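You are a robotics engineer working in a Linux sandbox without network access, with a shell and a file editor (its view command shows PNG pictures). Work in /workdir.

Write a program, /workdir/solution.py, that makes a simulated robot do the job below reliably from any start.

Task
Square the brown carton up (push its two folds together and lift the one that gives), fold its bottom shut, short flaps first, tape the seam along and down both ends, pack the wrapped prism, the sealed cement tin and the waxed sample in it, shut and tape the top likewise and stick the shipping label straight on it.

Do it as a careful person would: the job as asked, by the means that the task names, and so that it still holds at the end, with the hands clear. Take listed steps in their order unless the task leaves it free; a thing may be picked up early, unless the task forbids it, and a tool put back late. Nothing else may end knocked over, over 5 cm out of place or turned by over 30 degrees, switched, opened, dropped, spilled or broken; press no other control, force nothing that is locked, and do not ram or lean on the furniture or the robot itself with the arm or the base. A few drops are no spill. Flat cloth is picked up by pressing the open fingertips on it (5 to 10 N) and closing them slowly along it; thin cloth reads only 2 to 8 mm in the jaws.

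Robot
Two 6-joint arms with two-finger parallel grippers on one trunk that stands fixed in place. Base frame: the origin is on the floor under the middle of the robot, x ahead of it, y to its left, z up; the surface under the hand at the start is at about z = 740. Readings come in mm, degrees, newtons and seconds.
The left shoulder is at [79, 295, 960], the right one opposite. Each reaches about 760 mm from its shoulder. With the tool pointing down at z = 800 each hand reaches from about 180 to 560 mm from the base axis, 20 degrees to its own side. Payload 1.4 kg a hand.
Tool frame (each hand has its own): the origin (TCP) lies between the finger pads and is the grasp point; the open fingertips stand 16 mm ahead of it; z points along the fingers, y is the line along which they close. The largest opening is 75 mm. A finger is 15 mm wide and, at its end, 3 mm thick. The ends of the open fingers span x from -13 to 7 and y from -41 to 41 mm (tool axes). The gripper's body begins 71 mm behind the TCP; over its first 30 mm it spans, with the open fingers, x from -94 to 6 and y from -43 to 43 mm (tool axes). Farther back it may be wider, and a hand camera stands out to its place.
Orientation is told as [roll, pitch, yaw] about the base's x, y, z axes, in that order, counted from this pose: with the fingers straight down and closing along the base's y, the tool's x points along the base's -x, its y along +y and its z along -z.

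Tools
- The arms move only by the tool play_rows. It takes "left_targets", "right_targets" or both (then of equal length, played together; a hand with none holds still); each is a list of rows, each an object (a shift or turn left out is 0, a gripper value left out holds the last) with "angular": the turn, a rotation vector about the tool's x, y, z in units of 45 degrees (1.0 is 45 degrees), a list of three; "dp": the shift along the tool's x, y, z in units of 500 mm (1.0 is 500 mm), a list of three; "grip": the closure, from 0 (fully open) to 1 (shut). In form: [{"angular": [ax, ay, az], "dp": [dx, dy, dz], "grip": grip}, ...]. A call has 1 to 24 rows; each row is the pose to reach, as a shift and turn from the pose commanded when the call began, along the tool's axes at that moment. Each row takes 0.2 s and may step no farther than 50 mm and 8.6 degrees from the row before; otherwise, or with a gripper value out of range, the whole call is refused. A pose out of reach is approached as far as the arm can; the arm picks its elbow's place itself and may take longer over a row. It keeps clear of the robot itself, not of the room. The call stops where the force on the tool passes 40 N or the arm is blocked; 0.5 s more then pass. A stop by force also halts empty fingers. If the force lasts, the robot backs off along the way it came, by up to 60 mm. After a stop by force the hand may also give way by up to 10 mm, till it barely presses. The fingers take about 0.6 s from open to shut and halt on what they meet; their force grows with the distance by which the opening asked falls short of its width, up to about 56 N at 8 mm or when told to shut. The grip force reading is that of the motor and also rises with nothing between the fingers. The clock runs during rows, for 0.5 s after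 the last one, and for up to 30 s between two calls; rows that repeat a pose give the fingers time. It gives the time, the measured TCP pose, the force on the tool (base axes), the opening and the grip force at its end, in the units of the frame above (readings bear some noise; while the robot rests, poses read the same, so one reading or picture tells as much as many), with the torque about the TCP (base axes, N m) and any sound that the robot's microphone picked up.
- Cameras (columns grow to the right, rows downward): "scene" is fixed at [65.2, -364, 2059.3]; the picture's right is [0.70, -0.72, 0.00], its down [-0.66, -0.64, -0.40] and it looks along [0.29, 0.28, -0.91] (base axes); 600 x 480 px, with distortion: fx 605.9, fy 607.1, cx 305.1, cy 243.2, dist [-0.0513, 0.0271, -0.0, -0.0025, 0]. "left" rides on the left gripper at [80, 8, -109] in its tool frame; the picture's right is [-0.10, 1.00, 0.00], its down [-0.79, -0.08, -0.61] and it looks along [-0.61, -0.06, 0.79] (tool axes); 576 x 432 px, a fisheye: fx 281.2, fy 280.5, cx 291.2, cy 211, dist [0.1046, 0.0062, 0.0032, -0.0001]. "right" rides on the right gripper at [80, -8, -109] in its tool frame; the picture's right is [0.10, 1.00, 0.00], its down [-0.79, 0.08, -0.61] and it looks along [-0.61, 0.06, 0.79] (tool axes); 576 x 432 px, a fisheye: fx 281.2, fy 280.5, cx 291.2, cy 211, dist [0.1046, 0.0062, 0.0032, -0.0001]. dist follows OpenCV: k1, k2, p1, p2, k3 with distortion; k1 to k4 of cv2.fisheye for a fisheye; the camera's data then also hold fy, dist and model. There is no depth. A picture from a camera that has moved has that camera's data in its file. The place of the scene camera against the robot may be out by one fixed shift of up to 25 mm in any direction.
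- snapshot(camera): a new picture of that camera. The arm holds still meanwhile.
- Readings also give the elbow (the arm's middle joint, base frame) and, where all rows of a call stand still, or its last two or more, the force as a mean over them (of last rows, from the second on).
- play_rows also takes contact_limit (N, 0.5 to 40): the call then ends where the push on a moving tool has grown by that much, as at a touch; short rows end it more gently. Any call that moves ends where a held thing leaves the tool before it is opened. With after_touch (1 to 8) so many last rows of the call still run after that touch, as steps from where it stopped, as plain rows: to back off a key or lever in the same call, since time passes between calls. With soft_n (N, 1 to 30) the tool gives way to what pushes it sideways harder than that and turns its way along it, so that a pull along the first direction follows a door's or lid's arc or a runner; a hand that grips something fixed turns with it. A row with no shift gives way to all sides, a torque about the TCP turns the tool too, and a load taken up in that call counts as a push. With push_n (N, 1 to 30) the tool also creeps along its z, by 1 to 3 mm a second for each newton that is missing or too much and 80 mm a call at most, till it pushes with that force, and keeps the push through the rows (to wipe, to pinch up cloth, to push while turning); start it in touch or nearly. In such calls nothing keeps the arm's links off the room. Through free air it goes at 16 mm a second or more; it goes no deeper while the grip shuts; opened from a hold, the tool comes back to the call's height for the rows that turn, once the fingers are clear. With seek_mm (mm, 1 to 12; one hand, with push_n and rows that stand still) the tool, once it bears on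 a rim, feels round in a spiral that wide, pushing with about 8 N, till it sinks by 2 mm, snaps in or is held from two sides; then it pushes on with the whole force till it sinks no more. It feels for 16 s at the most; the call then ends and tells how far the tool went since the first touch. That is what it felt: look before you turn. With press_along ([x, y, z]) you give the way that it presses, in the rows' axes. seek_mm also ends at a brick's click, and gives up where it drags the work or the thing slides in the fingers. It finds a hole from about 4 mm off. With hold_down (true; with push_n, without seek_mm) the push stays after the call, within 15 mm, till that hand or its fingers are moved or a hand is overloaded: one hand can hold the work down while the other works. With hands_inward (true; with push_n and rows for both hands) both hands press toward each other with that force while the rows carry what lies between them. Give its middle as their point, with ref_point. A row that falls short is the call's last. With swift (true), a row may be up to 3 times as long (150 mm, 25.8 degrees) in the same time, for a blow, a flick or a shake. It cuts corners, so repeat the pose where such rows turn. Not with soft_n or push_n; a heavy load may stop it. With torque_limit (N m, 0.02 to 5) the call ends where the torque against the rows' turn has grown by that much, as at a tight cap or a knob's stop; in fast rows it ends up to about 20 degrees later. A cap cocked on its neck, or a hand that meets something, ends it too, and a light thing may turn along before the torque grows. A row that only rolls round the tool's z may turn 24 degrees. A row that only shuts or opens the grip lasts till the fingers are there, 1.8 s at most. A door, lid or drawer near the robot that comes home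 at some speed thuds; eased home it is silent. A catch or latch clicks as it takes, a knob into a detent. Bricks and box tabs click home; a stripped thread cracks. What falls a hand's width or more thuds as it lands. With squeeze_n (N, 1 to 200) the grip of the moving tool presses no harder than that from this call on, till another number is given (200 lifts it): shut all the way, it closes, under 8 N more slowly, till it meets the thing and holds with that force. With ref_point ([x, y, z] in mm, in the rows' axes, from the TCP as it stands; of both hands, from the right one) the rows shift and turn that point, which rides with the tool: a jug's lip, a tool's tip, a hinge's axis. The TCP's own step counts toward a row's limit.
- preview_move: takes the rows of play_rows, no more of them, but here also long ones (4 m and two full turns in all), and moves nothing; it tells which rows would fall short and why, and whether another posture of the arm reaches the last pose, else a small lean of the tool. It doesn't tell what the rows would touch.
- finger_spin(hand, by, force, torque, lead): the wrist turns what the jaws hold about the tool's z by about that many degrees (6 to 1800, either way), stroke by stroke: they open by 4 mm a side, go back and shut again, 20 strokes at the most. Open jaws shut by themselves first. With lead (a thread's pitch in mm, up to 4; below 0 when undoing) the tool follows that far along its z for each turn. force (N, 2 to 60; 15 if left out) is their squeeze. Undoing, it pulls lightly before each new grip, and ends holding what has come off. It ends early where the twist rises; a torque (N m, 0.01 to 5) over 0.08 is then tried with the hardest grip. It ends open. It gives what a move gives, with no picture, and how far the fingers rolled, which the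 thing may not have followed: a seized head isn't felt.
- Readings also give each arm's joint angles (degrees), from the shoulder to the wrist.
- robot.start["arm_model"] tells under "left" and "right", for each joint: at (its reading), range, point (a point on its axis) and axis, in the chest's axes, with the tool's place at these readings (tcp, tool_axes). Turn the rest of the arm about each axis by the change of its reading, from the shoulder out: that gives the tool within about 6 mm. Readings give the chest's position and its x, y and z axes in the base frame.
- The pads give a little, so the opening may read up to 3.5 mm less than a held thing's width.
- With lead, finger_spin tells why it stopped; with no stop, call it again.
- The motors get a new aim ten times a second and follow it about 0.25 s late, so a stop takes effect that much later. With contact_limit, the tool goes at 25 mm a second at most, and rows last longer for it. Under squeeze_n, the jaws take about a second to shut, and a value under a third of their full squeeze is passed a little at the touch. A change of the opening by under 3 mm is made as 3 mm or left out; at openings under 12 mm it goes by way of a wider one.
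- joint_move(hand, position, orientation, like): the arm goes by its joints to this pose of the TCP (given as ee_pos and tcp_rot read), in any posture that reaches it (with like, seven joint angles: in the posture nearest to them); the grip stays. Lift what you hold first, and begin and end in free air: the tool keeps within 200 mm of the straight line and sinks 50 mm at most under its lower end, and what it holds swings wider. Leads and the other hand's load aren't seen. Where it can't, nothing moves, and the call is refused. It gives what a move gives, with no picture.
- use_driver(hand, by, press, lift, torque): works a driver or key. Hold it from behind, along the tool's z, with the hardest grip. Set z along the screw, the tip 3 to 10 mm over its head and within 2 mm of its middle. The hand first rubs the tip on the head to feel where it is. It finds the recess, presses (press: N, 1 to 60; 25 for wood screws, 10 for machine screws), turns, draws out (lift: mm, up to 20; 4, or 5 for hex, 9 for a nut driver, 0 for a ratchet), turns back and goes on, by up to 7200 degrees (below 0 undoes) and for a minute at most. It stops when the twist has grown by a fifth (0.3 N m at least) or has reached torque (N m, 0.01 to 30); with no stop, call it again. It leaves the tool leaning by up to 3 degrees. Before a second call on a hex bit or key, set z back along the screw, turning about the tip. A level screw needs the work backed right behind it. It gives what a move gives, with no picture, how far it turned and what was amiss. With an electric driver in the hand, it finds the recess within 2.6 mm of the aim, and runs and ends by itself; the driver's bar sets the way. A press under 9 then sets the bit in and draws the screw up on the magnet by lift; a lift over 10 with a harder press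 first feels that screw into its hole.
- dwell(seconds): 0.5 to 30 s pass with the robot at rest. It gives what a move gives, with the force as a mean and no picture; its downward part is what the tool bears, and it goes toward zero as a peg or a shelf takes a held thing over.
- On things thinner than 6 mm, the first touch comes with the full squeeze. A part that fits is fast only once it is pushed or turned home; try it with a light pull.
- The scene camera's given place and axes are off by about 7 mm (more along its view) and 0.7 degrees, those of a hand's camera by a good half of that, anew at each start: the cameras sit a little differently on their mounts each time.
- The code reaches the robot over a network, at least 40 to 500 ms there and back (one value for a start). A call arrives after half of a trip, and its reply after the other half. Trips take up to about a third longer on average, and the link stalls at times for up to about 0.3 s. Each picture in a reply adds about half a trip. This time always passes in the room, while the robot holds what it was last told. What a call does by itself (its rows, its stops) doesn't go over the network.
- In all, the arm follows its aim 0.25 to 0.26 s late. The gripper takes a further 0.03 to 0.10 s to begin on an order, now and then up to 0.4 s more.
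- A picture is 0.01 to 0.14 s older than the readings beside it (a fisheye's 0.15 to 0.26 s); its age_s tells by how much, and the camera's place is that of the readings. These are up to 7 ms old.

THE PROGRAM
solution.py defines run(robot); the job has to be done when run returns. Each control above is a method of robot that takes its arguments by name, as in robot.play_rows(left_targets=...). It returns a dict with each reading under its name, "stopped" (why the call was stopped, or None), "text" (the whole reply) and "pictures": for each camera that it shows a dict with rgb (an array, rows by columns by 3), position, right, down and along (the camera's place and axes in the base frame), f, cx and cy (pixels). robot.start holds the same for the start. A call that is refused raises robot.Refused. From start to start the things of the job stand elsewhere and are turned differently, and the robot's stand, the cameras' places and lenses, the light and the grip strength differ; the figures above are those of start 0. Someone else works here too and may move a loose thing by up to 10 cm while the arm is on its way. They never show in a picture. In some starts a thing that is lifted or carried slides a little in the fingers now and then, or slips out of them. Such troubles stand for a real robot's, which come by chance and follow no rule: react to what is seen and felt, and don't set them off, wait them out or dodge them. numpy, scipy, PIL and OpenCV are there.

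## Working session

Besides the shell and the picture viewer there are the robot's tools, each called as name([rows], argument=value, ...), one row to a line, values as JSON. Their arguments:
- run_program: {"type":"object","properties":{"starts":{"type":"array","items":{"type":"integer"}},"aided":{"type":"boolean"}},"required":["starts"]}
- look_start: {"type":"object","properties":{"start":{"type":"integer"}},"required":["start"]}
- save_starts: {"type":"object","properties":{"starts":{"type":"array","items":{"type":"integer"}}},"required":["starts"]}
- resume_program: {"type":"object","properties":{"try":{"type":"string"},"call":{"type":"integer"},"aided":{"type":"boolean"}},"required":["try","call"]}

Start 0 reads:
clock: 0.0
left_ee_pos: [325.9, 231.3, 997.5]
left_tcp_rot: [0.7, -1.1, -0.5]
left_force: [-0.6, -0.4, -0.3]
left_moment: [-0.02, -0.02, 0.03]
left_opening: 75.0
left_finger_force: 0.0
left_joint angles: [13.1, 9.2, 0.0, 90.5, 79.4, 90.9, 12.6]
left_elbow: [120.0, 285.9, 1220.9]
right_ee_pos: [268.6, -55.3, 979.9]
right_tcp_rot: [0.1, -1.0, 1.1]
right_force: [0.1, 0.2, -0.4]
right_moment: [0.0, -0.02, 0.0]
right_opening: 75.0
right_finger_force: 0.1
right_joint angles: [44.5, 16.9, 0.0, 84.9, 77.3, 90.6, 43.4]
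right_elbow: [129.0, -231.9, 1212.9]
chest position: [0.1, -0.1, 960.0]
chest axes: [[1.0, 0.0, 0.0], [0.0, 1.0, 0.0], [0.0, 0.0, 1.0]]
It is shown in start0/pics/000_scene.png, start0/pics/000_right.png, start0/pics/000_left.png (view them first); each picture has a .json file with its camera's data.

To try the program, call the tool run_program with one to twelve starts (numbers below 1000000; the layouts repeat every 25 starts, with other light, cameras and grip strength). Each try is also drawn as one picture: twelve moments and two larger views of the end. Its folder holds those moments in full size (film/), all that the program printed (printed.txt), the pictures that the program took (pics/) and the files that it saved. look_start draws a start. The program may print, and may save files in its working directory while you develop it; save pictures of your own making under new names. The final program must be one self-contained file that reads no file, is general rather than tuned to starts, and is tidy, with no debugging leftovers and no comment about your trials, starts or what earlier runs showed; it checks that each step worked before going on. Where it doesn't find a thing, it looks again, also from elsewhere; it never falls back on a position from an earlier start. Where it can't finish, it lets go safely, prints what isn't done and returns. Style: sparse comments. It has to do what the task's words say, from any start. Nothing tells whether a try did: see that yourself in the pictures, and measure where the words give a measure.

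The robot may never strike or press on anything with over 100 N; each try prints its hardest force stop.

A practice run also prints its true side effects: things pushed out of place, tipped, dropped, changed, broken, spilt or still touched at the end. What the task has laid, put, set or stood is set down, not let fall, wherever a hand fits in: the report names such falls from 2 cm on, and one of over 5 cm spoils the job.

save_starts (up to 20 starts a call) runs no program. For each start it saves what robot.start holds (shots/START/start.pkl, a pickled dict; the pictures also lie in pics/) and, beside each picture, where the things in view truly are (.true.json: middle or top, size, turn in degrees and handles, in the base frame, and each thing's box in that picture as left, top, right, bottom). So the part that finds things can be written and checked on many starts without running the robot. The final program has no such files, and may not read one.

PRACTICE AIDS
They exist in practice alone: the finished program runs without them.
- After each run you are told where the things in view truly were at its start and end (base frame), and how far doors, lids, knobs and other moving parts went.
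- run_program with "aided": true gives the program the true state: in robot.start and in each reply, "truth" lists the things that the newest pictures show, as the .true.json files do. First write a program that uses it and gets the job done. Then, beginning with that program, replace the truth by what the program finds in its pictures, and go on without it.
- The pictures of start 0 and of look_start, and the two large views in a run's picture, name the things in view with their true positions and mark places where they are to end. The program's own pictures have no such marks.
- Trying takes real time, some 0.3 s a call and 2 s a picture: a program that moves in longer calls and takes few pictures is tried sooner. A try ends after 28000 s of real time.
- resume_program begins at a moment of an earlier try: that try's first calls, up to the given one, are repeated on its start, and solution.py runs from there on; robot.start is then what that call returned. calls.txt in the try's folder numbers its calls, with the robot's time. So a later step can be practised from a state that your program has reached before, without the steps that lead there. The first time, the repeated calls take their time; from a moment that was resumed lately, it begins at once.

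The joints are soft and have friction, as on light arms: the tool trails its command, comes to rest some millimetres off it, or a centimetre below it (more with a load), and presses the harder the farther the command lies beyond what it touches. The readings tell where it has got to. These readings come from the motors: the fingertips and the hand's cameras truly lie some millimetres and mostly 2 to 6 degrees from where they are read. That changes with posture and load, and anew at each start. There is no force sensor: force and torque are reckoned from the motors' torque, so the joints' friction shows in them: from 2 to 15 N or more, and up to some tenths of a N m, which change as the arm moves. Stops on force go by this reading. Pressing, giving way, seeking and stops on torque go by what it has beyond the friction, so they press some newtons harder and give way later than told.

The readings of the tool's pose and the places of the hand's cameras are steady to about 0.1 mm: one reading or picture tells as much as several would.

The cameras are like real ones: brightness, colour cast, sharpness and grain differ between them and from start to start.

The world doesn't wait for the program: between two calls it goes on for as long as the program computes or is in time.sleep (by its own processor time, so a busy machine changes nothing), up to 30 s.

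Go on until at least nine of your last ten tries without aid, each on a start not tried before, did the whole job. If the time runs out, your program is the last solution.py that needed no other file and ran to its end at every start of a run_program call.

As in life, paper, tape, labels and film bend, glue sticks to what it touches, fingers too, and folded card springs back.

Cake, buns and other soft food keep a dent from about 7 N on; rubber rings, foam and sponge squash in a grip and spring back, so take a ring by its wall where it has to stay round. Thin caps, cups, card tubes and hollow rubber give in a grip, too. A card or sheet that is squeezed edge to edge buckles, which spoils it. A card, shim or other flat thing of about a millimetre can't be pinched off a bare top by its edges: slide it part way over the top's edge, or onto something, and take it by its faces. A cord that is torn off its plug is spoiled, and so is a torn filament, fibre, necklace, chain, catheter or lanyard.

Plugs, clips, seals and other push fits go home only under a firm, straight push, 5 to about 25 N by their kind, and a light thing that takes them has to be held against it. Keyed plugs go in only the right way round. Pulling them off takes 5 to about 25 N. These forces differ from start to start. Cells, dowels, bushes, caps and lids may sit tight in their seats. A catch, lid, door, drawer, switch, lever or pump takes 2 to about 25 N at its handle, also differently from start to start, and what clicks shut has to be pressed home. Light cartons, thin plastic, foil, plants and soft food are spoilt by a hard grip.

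```bash
cd /workdir; ls -laR . | head -50; cat start0/pics/*.json; nproc; free -g; python3 --version
```

```text
.:
total 16
drwxr-xr-x  4 agent agent 4096 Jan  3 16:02 .
drwxr-xr-x 22 root  root  4096 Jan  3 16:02 ..
drwxr-xr-x  2 agent agent 4096 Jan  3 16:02 pics
drwxr-xr-x  3 agent agent 4096 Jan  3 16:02 start0

./pics:
total 8
drwxr-xr-x 2 agent agent 4096 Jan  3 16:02 .
drwxr-xr-x 4 agent agent 4096 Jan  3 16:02 ..

./start0:
total 12
drwxr-xr-x 3 agent agent 4096 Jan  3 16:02 .
drwxr-xr-x 4 agent agent 4096 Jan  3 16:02 ..
drwxr-xr-x 2 agent agent 4096 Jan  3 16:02 pics

./start0/pics:
total 1144
drwxr-xr-x 2 agent agent   4096 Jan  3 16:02 .
drwxr-xr-x 3 agent agent   4096 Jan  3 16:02 ..
-rw-r--r-- 1 agent agent    271 Jan  1  1970 000_left.json
-rw-r--r-- 1 agent agent 379461 Jan  1  1970 000_left.png
-rw-r--r-- 1 agent agent    271 Jan  1  1970 000_right.json
-rw-r--r-- 1 agent agent 369016 Jan  1  1970 000_right.png
-rw-r--r-- 1 agent agent    273 Jan  1  1970 000_scene.json
-rw-r--r-- 1 agent agent 393450 Jan  1  1970 000_scene.png
{"position": [244.1, 236.7, 1105.0], "right": [0.105, 0.9944, 0.0152], "down": [0.7746, -0.0914, 0.6258], "along": [0.6237, -0.054, -0.7798], "f": 281.2, "cx": 291.2, "cy": 211.0, "fy": 280.5, "dist": [0.1046, 0.0062, 0.0032, -0.0001], "model": "fisheye", "age_s": 0.189}{"position": [186.4, -64.5, 1086.7], "right": [-0.1184, 0.993, 0.0006], "down": [0.7738, 0.0919, 0.6267], "along": [0.6222, 0.0747, -0.7793], "f": 281.2, "cx": 291.2, "cy": 211.0, "fy": 280.5, "dist": [0.1046, 0.0062, 0.0032, -0.0001], "model": "fisheye", "age_s": 0.239}{"position": [65.2, -364.0, 2059.3], "right": [0.6953, -0.7187, 0.0], "down": [-0.6576, -0.6361, -0.4037], "along": [0.2902, 0.2807, -0.9149], "f": 605.9, "cx": 305.1, "cy": 243.2, "fy": 607.1, "dist":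 [-0.0513, 0.0271, -0.0, -0.0025, 0], "model": "radial", "age_s": 0.101}2
               total        used        free      shared  buff/cache   available
Mem:               3           0           3           0           0           3
Swap:              0           0           0
Python 3.13.15
```

View /workdir/start0/pics/000_scene.png

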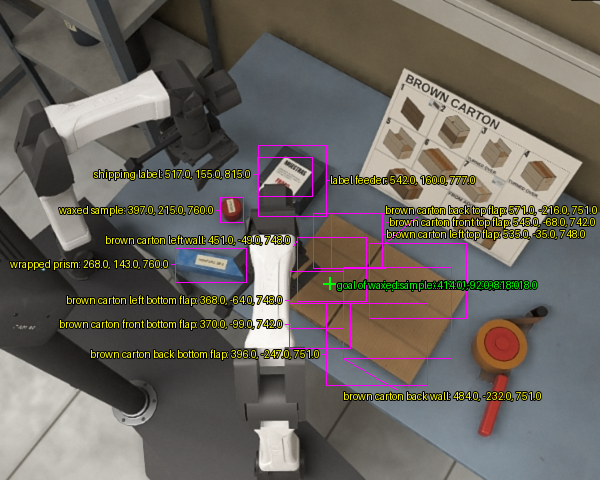

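View /workdir/start0/pics/000_right.png

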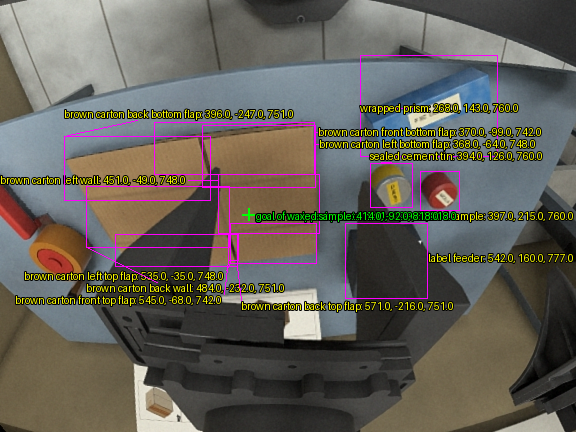

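View /workdir/start0/pics/000_left.png

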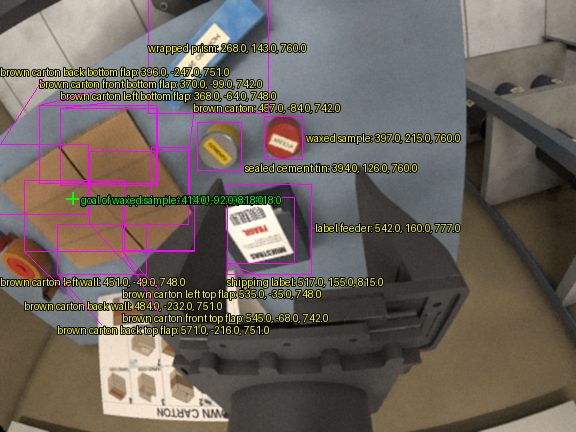

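save_starts(starts=[0,1,2,3,4,5,6,7,8,9,10,11,12,13,14,15,16,17,18,19])

```text
shots/0: start.pkl, pics/000_scene.true.json, pics/000_right.true.json, pics/000_left.true.json
shots/1: start.pkl, pics/000_scene.true.json, pics/000_right.true.json, pics/000_left.true.json
shots/2: start.pkl, pics/000_scene.true.json, pics/000_right.true.json, pics/000_left.true.json
shots/3: start.pkl, pics/000_scene.true.json, pics/000_right.true.json, pics/000_left.true.json
shots/4: start.pkl, pics/000_scene.true.json, pics/000_right.true.json, pics/000_left.true.json
shots/5: start.pkl, pics/000_scene.true.json, pics/000_right.true.json, pics/000_left.true.json
shots/6: start.pkl, pics/000_scene.true.json, pics/000_right.true.json, pics/000_left.true.json
shots/7: start.pkl, pics/000_scene.true.json, pics/000_right.true.json, pics/000_left.true.json
shots/8: start.pkl, pics/000_scene.true.json, pics/000_right.true.json, pics/000_left.true.json
shots/9: start.pkl, pics/000_scene.true.json, pics/000_right.true.json, pics/000_left.true.json
shots/10: start.pkl, pics/000_scene.true.json, pics/000_right.true.json, pics/000_left.true.json
shots/11: start.pkl, pics/000_scene.true.json, pics/000_right.true.json, pics/000_left.true.json
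shots/12: start.pkl, pics/000_scene.true.json, pics/000_right.true.json, pics/000_left.true.json
shots/13: start.pkl, pics/000_scene.true.json, pics/000_right.true.json, pics/000_left.true.json
shots/14: start.pkl, pics/000_scene.true.json, pics/000_right.true.json, pics/000_left.true.json
shots/15: start.pkl, pics/000_scene.true.json, pics/000_right.true.json, pics/000_left.true.json
shots/16: start.pkl, pics/000_scene.true.json, pics/000_right.true.json, pics/000_left.true.json
shots/17: start.pkl, pics/000_scene.true.json, pics/000_right.true.json, pics/000_left.true.json
shots/18: start.pkl, pics/000_scene.true.json, pics/000_right.true.json, pics/000_left.true.json
shots/19: start.pkl, pics/000_scene.true.json, pics/000_right.true.json, pics/000_left.true.json
```

save_starts(starts=[20,21,22,23,24])

```text
shots/20: start.pkl, pics/000_scene.true.json, pics/000_right.true.json, pics/000_left.true.json
shots/21: start.pkl, pics/000_scene.true.json, pics/000_right.true.json, pics/000_left.true.json
shots/22: start.pkl, pics/000_scene.true.json, pics/000_right.true.json, pics/000_left.true.json
shots/23: start.pkl, pics/000_scene.true.json, pics/000_right.true.json, pics/000_left.true.json
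shots/24: start.pkl, pics/000_scene.true.json, pics/000_right.true.json, pics/000_left.true.json
```

```bash
cd /workdir; ls -R shots/0; for c in scene right left; do cat shots/0/pics/000_$c.true.json; echo; echo; done; python3 -c "
import pickle
d=pickle.load(open('shots/0/start.pkl','rb'))
for k,v in d.items():
    if k=='pictures':
        for c,p in v.items(): print(c,{a:(b if a!='rgb' else b.shape) for a,b in p.items()})
    else: print(k,':',v)
"
```

```text
shots/0:
pics
start.pkl

shots/0/pics:
000_left.json
000_left.png
000_left.true.json
000_right.json
000_right.png
000_right.true.json
000_scene.json
000_scene.png
000_scene.true.json
{"time_s": 0.0, "things": [{"name": "brown carton", "centre": [457.0, -84.0, 742.0], "size": [220.0, 101.0, 4.0], "yaw": -80.0, "tilt": 0, "foot_top_z": [740.0, 743.0]}, {"name": "wrapped prism", "centre": [268.0, 143.0, 760.0], "size": [160.0, 40.0, 40.0], "yaw": -57.0, "tilt": 0, "foot_top_z": [740.0, 780.0], "box": [175, 248, 246, 282]}, {"name": "brown carton inside", "top": [414.0, -92.0, 818.0], "size": [208.0, 138.0], "yaw": -80.0}, {"name": "sealed cement tin", "centre": [394.0, 126.0, 760.0], "size": [54.0, 54.0, 40.0], "yaw": 29.0, "tilt": 0, "foot_top_z": [740.0, 780.0]}, {"name": "waxed sample", "centre": [397.0, 215.0, 760.0], "size": [50.0, 50.0, 40.0], "yaw": 58.0, "tilt": 0, "foot_top_z": [740.0, 780.0], "box": [220, 197, 243, 222]}, {"name": "shipping label", "centre": [517.0, 155.0, 815.0], "size": [76.0, 114.0, 0.0], "yaw": -80.0, "tilt": 0, "foot_top_z": [814.0, 816.0], "box": [257, 157, 312, 196]}, {"name": "brown carton left bottom flap", "centre": [368.0, -64.0, 748.0], "handles": [[343.0, -93.0, 749.0]], "moves": "turns", "axis": [0.17, -0.98, 0.03], "pivot": [405.0, -57.0, 748.0], "now": 0.0, "shut_open":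 [90.0, 0.0], "box": [289, 271, 343, 328]}, {"name": "brown carton front bottom flap", "centre": [370.0, -99.0, 742.0], "handles": [[334.0, -69.0, 742.0]], "moves": "turns", "axis": [-0.17, 0.98, 0.0], "pivot": [408.0, -93.0, 742.0], "now": 0.0, "shut_open": [90.0, 0.0], "box": [289, 303, 350, 348]}, {"name": "brown carton left wall", "centre": [451.0, -49.0, 748.0], "moves": "turns", "axis": [-0.98, -0.17, 0.0], "pivot": [464.0, -123.0, 749.0], "now": 2.0, "shut_open": [90.0, 0.0], "box": [297, 237, 366, 301]}, {"name": "label feeder", "centre": [542.0, 160.0, 777.0], "size": [120.0, 118.0, 75.0], "yaw": -80.0, "tilt": 0, "foot_top_z": [740.0, 815.0], "box": [258, 145, 326, 216]}, {"name": "brown carton back bottom flap", "centre": [396.0, -247.0, 751.0], "handles": [[373.0, -287.0, 751.0]], "moves": "turns", "axis": [0.17, -0.98, 0.0], "pivot": [434.0, -240.0, 751.0], "now": 0.0, "shut_open": [90.0, 0.0], "box": [326, 303, 427, 385]}, {"name": "brown carton left top flap", "centre": [535.0, -35.0, 748.0], "handles": [[564.0, -29.0, 748.0]], "moves": "turns", "axis": [-0.17, 0.98, -0.03], "pivot": [497.0, -41.0, 748.0], "now": 0.0, "shut_open": [90.0, 0.0], "box": [313, 213, 382, 268]}, {"name": "brown carton back wall", "centre": [484.0, -232.0, 751.0], "moves": "turns", "axis": [-0.98, -0.17, 0.0], "pivot": [503.0, -340.0, 749.0], "now": 178.0, "shut_open": [90.0, 0.0], "box": [343, 267, 451, 358]}, {"name": "brown carton front top flap", "centre": [545.0, -68.0, 742.0], "handles": [[574.0, -63.0, 742.0]], "moves": "turns", "axis": [0.17, -0.98, 0.0], "pivot": [507.0, -75.0, 742.0], "now": 0.0, "shut_open": [90.0, 0.0], "box": [331, 213, 385, 268]}, {"name": "brown carton back top flap", "centre": [571.0, -216.0, 751.0], "handles": [[600.0, -211.0, 751.0]], "moves": "turns",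 "axis": [-0.17, 0.98, 0.0], "pivot": [533.0, -223.0, 751.0], "now": 0.0, "shut_open": [90.0, 0.0], "box": [369, 243, 466, 318]}]}

{"time_s": 0.0, "things": [{"name": "brown carton", "centre": [457.0, -84.0, 742.0], "size": [220.0, 101.0, 4.0], "yaw": -80.0, "tilt": 0, "foot_top_z": [740.0, 743.0]}, {"name": "wrapped prism", "centre": [268.0, 143.0, 760.0], "size": [160.0, 40.0, 40.0], "yaw": -57.0, "tilt": 0, "foot_top_z": [740.0, 780.0], "box": [360, 55, 497, 156]}, {"name": "brown carton inside", "top": [414.0, -92.0, 818.0], "size": [208.0, 138.0], "yaw": -80.0}, {"name": "sealed cement tin", "centre": [394.0, 126.0, 760.0], "size": [54.0, 54.0, 40.0], "yaw": 29.0, "tilt": 0, "foot_top_z": [740.0, 780.0], "box": [370, 163, 412, 207]}, {"name": "waxed sample", "centre": [397.0, 215.0, 760.0], "size": [50.0, 50.0, 40.0], "yaw": 58.0, "tilt": 0, "foot_top_z": [740.0, 780.0], "box": [420, 171, 459, 210]}, {"name": "shipping label", "centre": [517.0, 155.0, 815.0], "size": [76.0, 114.0, 0.0], "yaw": -80.0, "tilt": 0, "foot_top_z": [814.0, 816.0]}, {"name": "brown carton left bottom flap", "centre": [368.0, -64.0, 748.0], "handles": [[343.0, -93.0, 749.0]], "moves": "turns", "axis": [0.17, -0.98, 0.03], "pivot": [405.0, -57.0, 748.0], "now": 0.0, "shut_open": [90.0, 0.0], "box": [202, 125, 315, 187]}, {"name": "brown carton front bottom flap", "centre": [370.0, -99.0, 742.0], "handles": [[334.0, -69.0, 742.0]], "moves": "turns", "axis": [-0.17, 0.98, 0.0], "pivot": [408.0, -93.0, 742.0], "now": 0.0, "shut_open": [90.0, 0.0], "box": [154, 122, 314, 174]}, {"name": "brown carton left wall", "centre": [451.0, -49.0, 748.0], "moves": "turns", "axis": [-0.98, -0.17, 0.0], "pivot": [464.0, -123.0, 749.0], "now": 2.0, "shut_open": [90.0, 0.0], "box": [218, 174, 319, 233]}, {"name":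 "label feeder", "centre": [542.0, 160.0, 777.0], "size": [120.0, 118.0, 75.0], "yaw": -80.0, "tilt": 0, "foot_top_z": [740.0, 815.0], "box": [345, 223, 427, 298]}, {"name": "brown carton back bottom flap", "centre": [396.0, -247.0, 751.0], "handles": [[373.0, -287.0, 751.0]], "moves": "turns", "axis": [0.17, -0.98, 0.0], "pivot": [434.0, -240.0, 751.0], "now": 0.0, "shut_open": [90.0, 0.0], "box": [64, 136, 210, 200]}, {"name": "brown carton left top flap", "centre": [535.0, -35.0, 748.0], "handles": [[564.0, -29.0, 748.0]], "moves": "turns", "axis": [-0.17, 0.98, -0.03], "pivot": [497.0, -41.0, 748.0], "now": 0.0, "shut_open": [90.0, 0.0], "box": [230, 223, 316, 263]}, {"name": "brown carton back wall", "centre": [484.0, -232.0, 751.0], "moves": "turns", "axis": [-0.98, -0.17, 0.0], "pivot": [503.0, -340.0, 749.0], "now": 178.0, "shut_open": [90.0, 0.0], "box": [86, 186, 229, 247]}, {"name": "brown carton front top flap", "centre": [545.0, -68.0, 742.0], "handles": [[574.0, -63.0, 742.0]], "moves": "turns", "axis": [0.17, -0.98, 0.0], "pivot": [507.0, -75.0, 742.0], "now": 0.0, "shut_open": [90.0, 0.0], "box": [228, 233, 238, 260]}, {"name": "brown carton back top flap", "centre": [571.0, -216.0, 751.0], "handles": [[600.0, -211.0, 751.0]], "moves": "turns", "axis": [-0.17, 0.98, 0.0], "pivot": [533.0, -223.0, 751.0], "now": 0.0, "shut_open": [90.0, 0.0], "box": [115, 234, 237, 266]}]}

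{"time_s": 0.0, "things": [{"name": "brown carton", "centre": [457.0, -84.0, 742.0], "size": [220.0, 101.0, 4.0], "yaw": -80.0, "tilt": 0, "foot_top_z": [740.0, 743.0], "box": [151, 147, 189, 202]}, {"name": "wrapped prism", "centre": [268.0, 143.0, 760.0], "size": [160.0, 40.0, 40.0], "yaw": -57.0, "tilt": 0, "foot_top_z": [740.0, 780.0], "box": [148, -13, 268, 113]}, {"name": "brown carton inside", "top": [414.0, -92.0, 818.0], "size": [208.0, 138.0], "yaw": -80.0}, {"name": "sealed cement tin", "centre": [394.0, 126.0, 760.0], "size": [54.0, 54.0, 40.0], "yaw": 29.0, "tilt": 0, "foot_top_z": [740.0, 780.0], "box": [197, 122, 241, 170]}, {"name": "waxed sample", "centre": [397.0, 215.0, 760.0], "size": [50.0, 50.0, 40.0], "yaw": 58.0, "tilt": 0, "foot_top_z": [740.0, 780.0], "box": [264, 116, 302, 159]}, {"name": "shipping label", "centre": [517.0, 155.0, 815.0], "size": [76.0, 114.0, 0.0], "yaw": -80.0, "tilt": 0, "foot_top_z": [814.0, 816.0], "box": [227, 197, 294, 263]}, {"name": "brown carton left bottom flap", "centre": [368.0, -64.0, 748.0], "handles": [[343.0, -93.0, 749.0]], "moves": "turns", "axis": [0.17, -0.98, 0.03], "pivot": [405.0, -57.0, 748.0], "now": 0.0, "shut_open": [90.0, 0.0], "box": [60, 108, 157, 185]}, {"name": "brown carton front bottom flap", "centre": [370.0, -99.0, 742.0], "handles": [[334.0, -69.0, 742.0]], "moves": "turns", "axis": [-0.17, 0.98, 0.0], "pivot": [408.0, -93.0, 742.0], "now": 0.0, "shut_open": [90.0, 0.0], "box": [39, 105, 156, 183]}, {"name": "brown carton left wall", "centre": [451.0, -49.0, 748.0], "moves": "turns", "axis": [-0.98, -0.17, 0.0], "pivot": [464.0, -123.0, 749.0], "now": 2.0, "shut_open": [90.0, 0.0], "box": [89, 151, 188, 224]}, {"name": "label feeder", "centre": [542.0, 160.0, 777.0], "size": [120.0, 118.0,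 75.0], "yaw": -80.0, "tilt": 0, "foot_top_z": [740.0, 815.0], "box": [227, 184, 311, 274]}, {"name": "brown carton back bottom flap", "centre": [396.0, -247.0, 751.0], "handles": [[373.0, -287.0, 751.0]], "moves": "turns", "axis": [0.17, -0.98, 0.0], "pivot": [434.0, -240.0, 751.0], "now": 0.0, "shut_open": [90.0, 0.0], "box": [-1, 144, 88, 214]}, {"name": "brown carton left top flap", "centre": [535.0, -35.0, 748.0], "handles": [[564.0, -29.0, 748.0]], "moves": "turns", "axis": [-0.17, 0.98, -0.03], "pivot": [497.0, -41.0, 748.0], "now": 0.0, "shut_open": [90.0, 0.0], "box": [122, 200, 194, 251]}, {"name": "brown carton back wall", "centre": [484.0, -232.0, 751.0], "moves": "turns", "axis": [-0.98, -0.17, 0.0], "pivot": [503.0, -340.0, 749.0], "now": 178.0, "shut_open": [90.0, 0.0], "box": [24, 180, 124, 251]}, {"name": "brown carton front top flap", "centre": [545.0, -68.0, 742.0], "handles": [[574.0, -63.0, 742.0]], "moves": "turns", "axis": [0.17, -0.98, 0.0], "pivot": [507.0, -75.0, 742.0], "now": 0.0, "shut_open": [90.0, 0.0], "box": [122, 201, 194, 250]}, {"name": "brown carton back top flap", "centre": [571.0, -216.0, 751.0], "handles": [[600.0, -211.0, 751.0]], "moves": "turns", "axis": [-0.17, 0.98, 0.0], "pivot": [533.0, -223.0, 751.0], "now": 0.0, "shut_open": [90.0, 0.0], "box": [57, 224, 146, 274]}]}

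stopped : None
text : clock: 0.0
left_ee_pos: [325.9, 231.3, 997.5]
left_tcp_rot: [0.7, -1.1, -0.5]
left_force: [-0.6, -0.4, -0.3]
left_moment: [-0.02, -0.02, 0.03]
left_opening: 75.0
left_finger_force: 0.0
left_joint angles: [13.1, 9.2, 0.0, 90.5, 79.4, 90.9, 12.6]
left_elbow: [120.0, 285.9, 1220.9]
right_ee_pos: [268.6, -55.3, 979.9]
right_tcp_rot: [0.1, -1.0, 1.1]
right_force: [0.1, 0.2, -0.4]
right_moment: [0.0, -0.02, 0.0]
right_opening: 75.0
right_finger_force: 0.1
right_joint angles: [44.5, 16.9, 0.0, 84.9, 77.3, 90.6, 43.4]
right_elbow: [129.0, -231.9, 1212.9]
chest position: [0.1, -0.1, 960.0]
chest axes: [[1.0, 0.0, 0.0], [0.0, 1.0, 0.0], [0.0, 0.0, 1.0]]
clock : 0.0
left_ee_pos : [325.9, 231.3, 997.5]
left_tcp_rot : [0.7, -1.1, -0.5]
left_force : [-0.6, -0.4, -0.3]
left_moment : [-0.02, -0.02, 0.03]
left_opening : 75.0
left_finger_force : 0.0
left_joint angles : [13.1, 9.2, 0.0, 90.5, 79.4, 90.9, 12.6]
left_elbow : [120.0, 285.9, 1220.9]
right_ee_pos : [268.6, -55.3, 979.9]
right_tcp_rot : [0.1, -1.0, 1.1]
right_force : [0.1, 0.2, -0.4]
right_moment : [0.0, -0.02, 0.0]
right_opening : 75.0
right_finger_force : 0.1
right_joint angles : [44.5, 16.9, 0.0, 84.9, 77.3, 90.6, 43.4]
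right_elbow : [129.0, -231.9, 1212.9]
chest position : [0.1, -0.1, 960.0]
chest axes : [[1.0, 0.0, 0.0], [0.0, 1.0, 0.0], [0.0, 0.0, 1.0]]
scene {'position': array([  65.2, -364. , 2059.3]), 'right': array([ 0.6953, -0.7187,  0.    ]), 'down': array([-0.6576, -0.6361, -0.4037]), 'along': array([ 0.2902,  0.2807, -0.9149]), 'f': 605.9, 'cx': 305.1, 'cy': 243.2, 'fy': 607.1, 'dist': array([-0.0513,  0.0271, -0.    , -0.0025,  0.    ]), 'model': 'radial', 'age_s': 0.101, 'rgb': (480, 600, 3)}
right {'position': array([ 186.4,  -64.5, 1086.7]), 'right': array([-1.184e-01,  9.930e-01,  6.000e-04]), 'down': array([0.7738, 0.0919, 0.6267]), 'along': array([ 0.6222,  0.0747, -0.7793]), 'f': 281.2, 'cx': 291.2, 'cy': 211.0, 'fy': 280.5, 'dist': array([ 1.046e-01,  6.200e-03,  3.200e-03, -1.000e-04]), 'model': 'fisheye', 'age_s': 0.239, 'rgb': (432, 576, 3)}
left {'position': array([ 244.1,  236.7, 1105. ]), 'right': array([0.105 , 0.9944, 0.0152]), 'down': array([ 0.7746, -0.0914,  0.6258]), 'along': array([ 0.6237, -0.054 , -0.7798]), 'f': 281.2, 'cx': 291.2, 'cy': 211.0, 'fy': 280.5, 'dist': array([ 1.046e-01,  6.200e-03,  3.200e-03, -1.000e-04]), 'model': 'fisheye', 'age_s': 0.189, 'rgb': (432, 576, 3)}
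arm_model : {'left': {'at': [13.07, 9.17, 0.0, 90.5, 79.44, 90.93, 12.56], 'range': [[-148.0, 173.0], [-88.0, 118.0], [0.0, 0.0], [2.0, 175.0], [-88.0, 88.0], [2.0, 178.0], [-118.0, 118.0]], 'point': [[60.0, 300.0, -40.9], [79.5, 295.5, 0.0], [79.5, 295.5, 0.0], [120.4, 285.9, 260.6], [365.5, 229.0, 278.6], [405.1, 219.9, 205.2], [367.3, 229.2, 169.3]], 'axis': [[0.0, 0.0, -1.0], [0.2262, 0.9741, 0.0], [0.0, 0.0, 0.0], [0.2262, 0.9741, 0.0], [0.2262, 0.9741, 0.0], [0.974, -0.2261, 0.0155], [-0.0188, -0.0123, 0.9997]], 'slides': [False, False, False, False, False, False, False], 'tcp': [325.8, 231.2, 37.5], 'tool_axes': [[-0.9998, 0.0089, -0.0187], [0.0087, 0.9999, 0.0124], [0.0188, 0.0123, -0.9997]]}, 'right': {'at': [44.5, 16.9, 0.0, 84.95, 77.34, 90.65, 43.36], 'range': [[-148.0, 173.0], [-88.0, 118.0], [0.0, 0.0], [2.0, 175.0], [-88.0, 88.0], [2.0, 178.0], [-118.0, 118.0]], 'point': [[60.0, -300.0, -40.9], [74.2, -286.0, 0.0], [74.2, -286.0, 0.0], [129.0, -232.2, 252.6], [308.8, -55.4, 261.0], [337.7, -27.0, 187.6], [310.2, -54.7, 151.7]], 'axis': [[0.0, 0.0, 1.0], [-0.7009, 0.7132, 0.0], [0.0, 0.0, 0.0], [-0.7009, 0.7132, 0.0], [-0.7009, 0.7132, 0.0], [-0.7131, -0.7009, -0.0141], [0.018, 0.0018, -0.9998]], 'slides': [False, False, False, False, False, False, False], 'tcp': [268.6, -55.3, 19.9], 'tool_axes': [[-0.9996, -0.0199, -0.018], [-0.0199, 0.9998, 0.0014], [0.018, 0.0018, -0.9998]]}}
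```

```bash
cd /workdir; mkdir -p v; cat > mont.py <<'E'
import sys
from PIL import Image
def mont(files,out,cols=3,scale=1.0):
    ims=[Image.open(f).convert('RGB') for f in files]
    w=int(max(i.width for i in ims)*scale);h=int(max(i.height for i in ims)*scale)
    rows=(len(ims)+cols-1)//cols
    M=Image.new('RGB',(w*cols,h*rows))
    for k,i in enumerate(ims):
        M.paste(i.resize((int(i.width*scale),int(i.height*scale)),Image.LANCZOS),((k%cols)*w,(k//cols)*h))
    M.save(out)
if __name__=='__main__':
    mont(sys.argv[4:],sys.argv[1],int(sys.argv[2]),float(sys.argv[3]))
E
python3 mont.py v/a.png 3 1 $(for i in 0 1 2 3 4 5 6 7 8; do echo shots/$i/pics/000_scene.png; done)
python3 -c "
from PIL import Image
i=Image.open('shots/0/pics/000_scene.png').crop((340,50,600,280)).resize((1300,1150),Image.BICUBIC); i.save('v/b.png')
"
python3 - <<'E'
import json
for s in range(25):
    T={}
    for c in ['scene','left','right']:
        for t in json.load(open(f'/workdir/shots/{s}/pics/000_{c}.true.json'))['things']:
            T[t['name']]=t
    print(s, ' | '.join(f"{n}: {[int(x) for x in t.get('centre',t.get('top'))]} {[int(x) for x in t['size']]} {int(t['yaw'])}" for n,t in sorted(T.items()) if 'size' in t))
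E
```

```text
0 brown carton: [457, -84, 742] [220, 101, 4] -80 | brown carton inside: [414, -92, 818] [208, 138] -80 | label feeder: [542, 160, 777] [120, 118, 75] -80 | sealed cement tin: [394, 126, 760] [54, 54, 40] 29 | shipping label: [517, 155, 815] [76, 114, 0] -80 | waxed sample: [397, 215, 760] [50, 50, 40] 58 | wrapped prism: [268, 143, 760] [160, 40, 40] -57
1 brown carton: [452, -197, 742] [220, 101, 4] -128 | brown carton inside: [417, -170, 818] [208, 138] -128 | label feeder: [636, 32, 777] [120, 118, 75] -104 | sealed cement tin: [510, 254, 760] [54, 54, 40] -74 | shipping label: [610, 38, 815] [76, 114, 0] -104 | waxed sample: [395, 23, 760] [50, 50, 40] 71 | wrapped prism: [388, 146, 760] [160, 40, 40] -131
2 brown carton inside: [462, -121, 818] [208, 138] -105 | label feeder: [638, 109, 777] [120, 118, 75] -121 | sealed cement tin: [452, 117, 760] [54, 54, 40] -133 | shipping label: [616, 123, 815] [76, 114, 0] -121 | waxed sample: [478, 206, 760] [50, 50, 40] 18 | wrapped prism: [339, 186, 760] [160, 40, 40] -64
3 brown carton: [462, -30, 742] [220, 101, 4] -95 | brown carton inside: [418, -26, 818] [208, 138] -95 | label feeder: [484, 264, 777] [120, 118, 75] -72 | sealed cement tin: [375, 173, 760] [54, 54, 40] 152 | shipping label: [459, 256, 815] [76, 114, 0] -72 | waxed sample: [329, 332, 760] [50, 50, 40] 135 | wrapped prism: [276, 168, 760] [160, 40, 40] 108
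4 brown carton: [500, -241, 742] [220, 101, 4] -92 | brown carton inside: [456, -239, 818] [208, 138] -92 | sealed cement tin: [591, 3, 760] [54, 54, 40] 30 | shipping label: [725, -6, 815] [76, 114, 0] -66 | waxed sample: [447, 215, 760] [50, 50, 40] -6 | wrapped prism: [468, 92, 760] [160, 40, 40] 172
5 brown carton: [491, -299, 742] [220, 101, 4] -88 | brown carton inside: [446, -301, 818] [208, 138] -88 | label feeder: [665, -114, 777] [120, 118, 75] -91 | sealed cement tin: [653, 60, 760] [54, 54, 40] 56 | shipping label: [639, -114, 815] [76, 114, 0] -91 | waxed sample: [522, -10, 760] [50, 50, 40] 73 | wrapped prism: [420, -4, 760] [160, 40, 40] 77
6 brown carton: [435, 46, 742] [220, 101, 4] -89 | brown carton inside: [391, 45, 818] [208, 138] -89 | label feeder: [507, 344, 777] [120, 118, 75] -67 | sealed cement tin: [411, 239, 760] [54, 54, 40] -78 | shipping label: [483, 333, 815] [76, 114, 0] -67 | waxed sample: [366, 375, 760] [50, 50, 40] -167 | wrapped prism: [249, 324, 760] [160, 40, 40] -54
7 brown carton: [396, -43, 742] [220, 101, 4] -73 | brown carton inside: [353, -57, 818] [208, 138] -73 | label feeder: [610, 161, 777] [120, 118, 75] -100 | sealed cement tin: [451, 141, 760] [54, 54, 40] -149 | shipping label: [584, 165, 815] [76, 114, 0] -100 | waxed sample: [404, 287, 760] [50, 50, 40] 32 | wrapped prism: [316, 188, 760] [160, 40, 40] -83
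8 brown carton: [571, -241, 742] [220, 101, 4] -110 | brown carton inside: [529, -226, 818] [208, 138] -110 | sealed cement tin: [448, -105, 760] [54, 54, 40] -118 | shipping label: [740, -37, 815] [76, 114, 0] -92 | waxed sample: [560, 124, 760] [50, 50, 40] -130 | wrapped prism: [539, -24, 760] [160, 40, 40] 177
9 brown carton: [468, -155, 742] [220, 101, 4] -92 | brown carton inside: [423, -154, 818] [208, 138] -92 | label feeder: [601, 66, 777] [120, 118, 75] -92 | sealed cement tin: [474, 85, 760] [54, 54, 40] 41 | shipping label: [575, 66, 815] [76, 114, 0] -92 | waxed sample: [475, 201, 760] [50, 50, 40] -66 | wrapped prism: [342, 135, 760] [160, 40, 40] 89
10 brown carton: [530, -124, 742] [220, 101, 4] -88 | brown carton inside: [486, -126, 818] [208, 138] -88 | label feeder: [648, 106, 777] [120, 118, 75] -88 | red tape gun: [559, -514, 769] [307, 125, 58] 12 | sealed cement tin: [487, 254, 760] [54, 54, 40] -42 | shipping label: [622, 105, 815] [76, 114, 0] -88 | waxed sample: [539, 133, 760] [50, 50, 40] -78 | wrapped prism: [386, 93, 760] [160, 40, 40] -110
11 brown carton inside: [517, -262, 818] [208, 138] -115 | sealed cement tin: [538, -50, 760] [54, 54, 40] 150 | shipping label: [718, -1, 815] [76, 114, 0] -102 | waxed sample: [637, -95, 760] [50, 50, 40] 3 | wrapped prism: [563, 95, 760] [160, 40, 40] 86
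12 brown carton: [339, -275, 742] [220, 101, 4] -90 | brown carton inside: [295, -274, 818] [208, 138] -90 | label feeder: [581, -57, 777] [120, 118, 75] -93 | sealed cement tin: [355, -84, 760] [54, 54, 40] 81 | shipping label: [555, -56, 815] [76, 114, 0] -93 | waxed sample: [539, 126, 760] [50, 50, 40] -88 | wrapped prism: [409, 55, 760] [160, 40, 40] 79
13 brown carton: [422, 21, 742] [220, 101, 4] -68 | brown carton inside: [381, 4, 818] [208, 138] -68 | label feeder: [523, 350, 777] [120, 118, 75] -61 | sealed cement tin: [585, 80, 760] [54, 54, 40] -167 | shipping label: [500, 337, 815] [76, 114, 0] -61 | waxed sample: [357, 344, 760] [50, 50, 40] 172 | wrapped prism: [301, 258, 760] [160, 40, 40] -83
14 brown carton inside: [477, -168, 818] [208, 138] -129 | label feeder: [682, 27, 777] [120, 118, 75] -115 | sealed cement tin: [493, 70, 760] [54, 54, 40] -174 | shipping label: [659, 38, 815] [76, 114, 0] -115 | waxed sample: [643, 181, 760] [50, 50, 40] -56 | wrapped prism: [375, 96, 760] [160, 40, 40] -91
15 brown carton: [432, -194, 742] [220, 101, 4] -75 | brown carton inside: [389, -206, 818] [208, 138] -75 | sealed cement tin: [382, 8, 760] [54, 54, 40] 112 | shipping label: [601, 127, 815] [76, 114, 0] -90 | waxed sample: [512, 106, 760] [50, 50, 40] -141 | wrapped prism: [331, 197, 760] [160, 40, 40] 120
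16 brown carton: [510, 47, 742] [220, 101, 4] -66 | brown carton inside: [469, 28, 818] [208, 138] -66 | label feeder: [555, 310, 777] [120, 118, 75] -76 | sealed cement tin: [433, 257, 760] [54, 54, 40] 73 | shipping label: [530, 303, 815] [76, 114, 0] -76 | waxed sample: [429, 397, 760] [50, 50, 40] -48 | wrapped prism: [291, 268, 760] [160, 40, 40] -63
17 brown carton: [462, 19, 742] [220, 101, 4] -86 | brown carton inside: [418, 16, 818] [208, 138] -86 | label feeder: [587, 285, 777] [120, 118, 75] -74 | sealed cement tin: [452, 189, 760] [54, 54, 40] -76 | shipping label: [562, 278, 815] [76, 114, 0] -74 | waxed sample: [432, 328, 760] [50, 50, 40] 29 | wrapped prism: [342, 297, 760] [160, 40, 40] -92
18 brown carton inside: [398, -247, 818] [208, 138] -96 | carton leaflet: [690, -410, 873] [420, 193, 265] -109 | label feeder: [636, -73, 777] [120, 118, 75] -101 | sealed cement tin: [477, -81, 760] [54, 54, 40] -83 | shipping label: [611, -69, 815] [76, 114, 0] -101 | waxed sample: [506, 91, 760] [50, 50, 40] -95 | wrapped prism: [349, 59, 760] [160, 40, 40] -122
19 brown carton: [497, 6, 742] [220, 101, 4] -96 | brown carton inside: [453, 11, 818] [208, 138] -96 | label feeder: [593, 257, 777] [120, 118, 75] -63 | sealed cement tin: [416, 201, 760] [54, 54, 40] 142 | shipping label: [569, 245, 815] [76, 114, 0] -63 | waxed sample: [340, 338, 760] [50, 50, 40] -47 | wrapped prism: [327, 183, 760] [160, 40, 40] -85
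20 brown carton: [463, -23, 742] [220, 101, 4] -74 | brown carton inside: [420, -35, 818] [208, 138] -74 | label feeder: [650, 198, 777] [120, 118, 75] -95 | sealed cement tin: [476, 202, 760] [54, 54, 40] -155 | shipping label: [624, 200, 815] [76, 114, 0] -95 | waxed sample: [526, 292, 760] [50, 50, 40] -165 | wrapped prism: [385, 274, 760] [160, 40, 40] -79
21 brown carton inside: [424, -132, 818] [208, 138] -103 | label feeder: [565, 84, 777] [120, 118, 75] -87 | sealed cement tin: [401, 42, 760] [54, 54, 40] -87 | shipping label: [539, 83, 815] [76, 114, 0] -87 | waxed sample: [513, 201, 760] [50, 50, 40] 108 | wrapped prism: [320, 113, 760] [160, 40, 40] 85
22 brown carton: [466, -32, 742] [220, 101, 4] -47 | brown carton inside: [433, -63, 818] [208, 138] -47 | label feeder: [608, 303, 777] [120, 118, 75] -68 | sealed cement tin: [479, 165, 760] [54, 54, 40] -169 | shipping label: [584, 293, 815] [76, 114, 0] -68 | waxed sample: [452, 280, 760] [50, 50, 40] 23 | wrapped prism: [371, 231, 760] [160, 40, 40] 96
23 brown carton: [448, -74, 742] [220, 101, 4] -79 | brown carton inside: [404, -82, 818] [208, 138] -79 | label feeder: [637, 154, 777] [120, 118, 75] -103 | sealed cement tin: [500, 125, 760] [54, 54, 40] 125 | shipping label: [612, 159, 815] [76, 114, 0] -103 | waxed sample: [495, 237, 760] [50, 50, 40] 56 | wrapped prism: [404, 266, 760] [160, 40, 40] -106
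24 brown carton inside: [411, -154, 818] [208, 138] -107 | label feeder: [569, 99, 777] [120, 118, 75] -102 | sealed cement tin: [310, -31, 760] [54, 54, 40] 157 | shipping label: [544, 104, 815] [76, 114, 0] -102 | waxed sample: [431, 244, 760] [50, 50, 40] 161 | wrapped prism: [335, 222, 760] [160, 40, 40] -103
```

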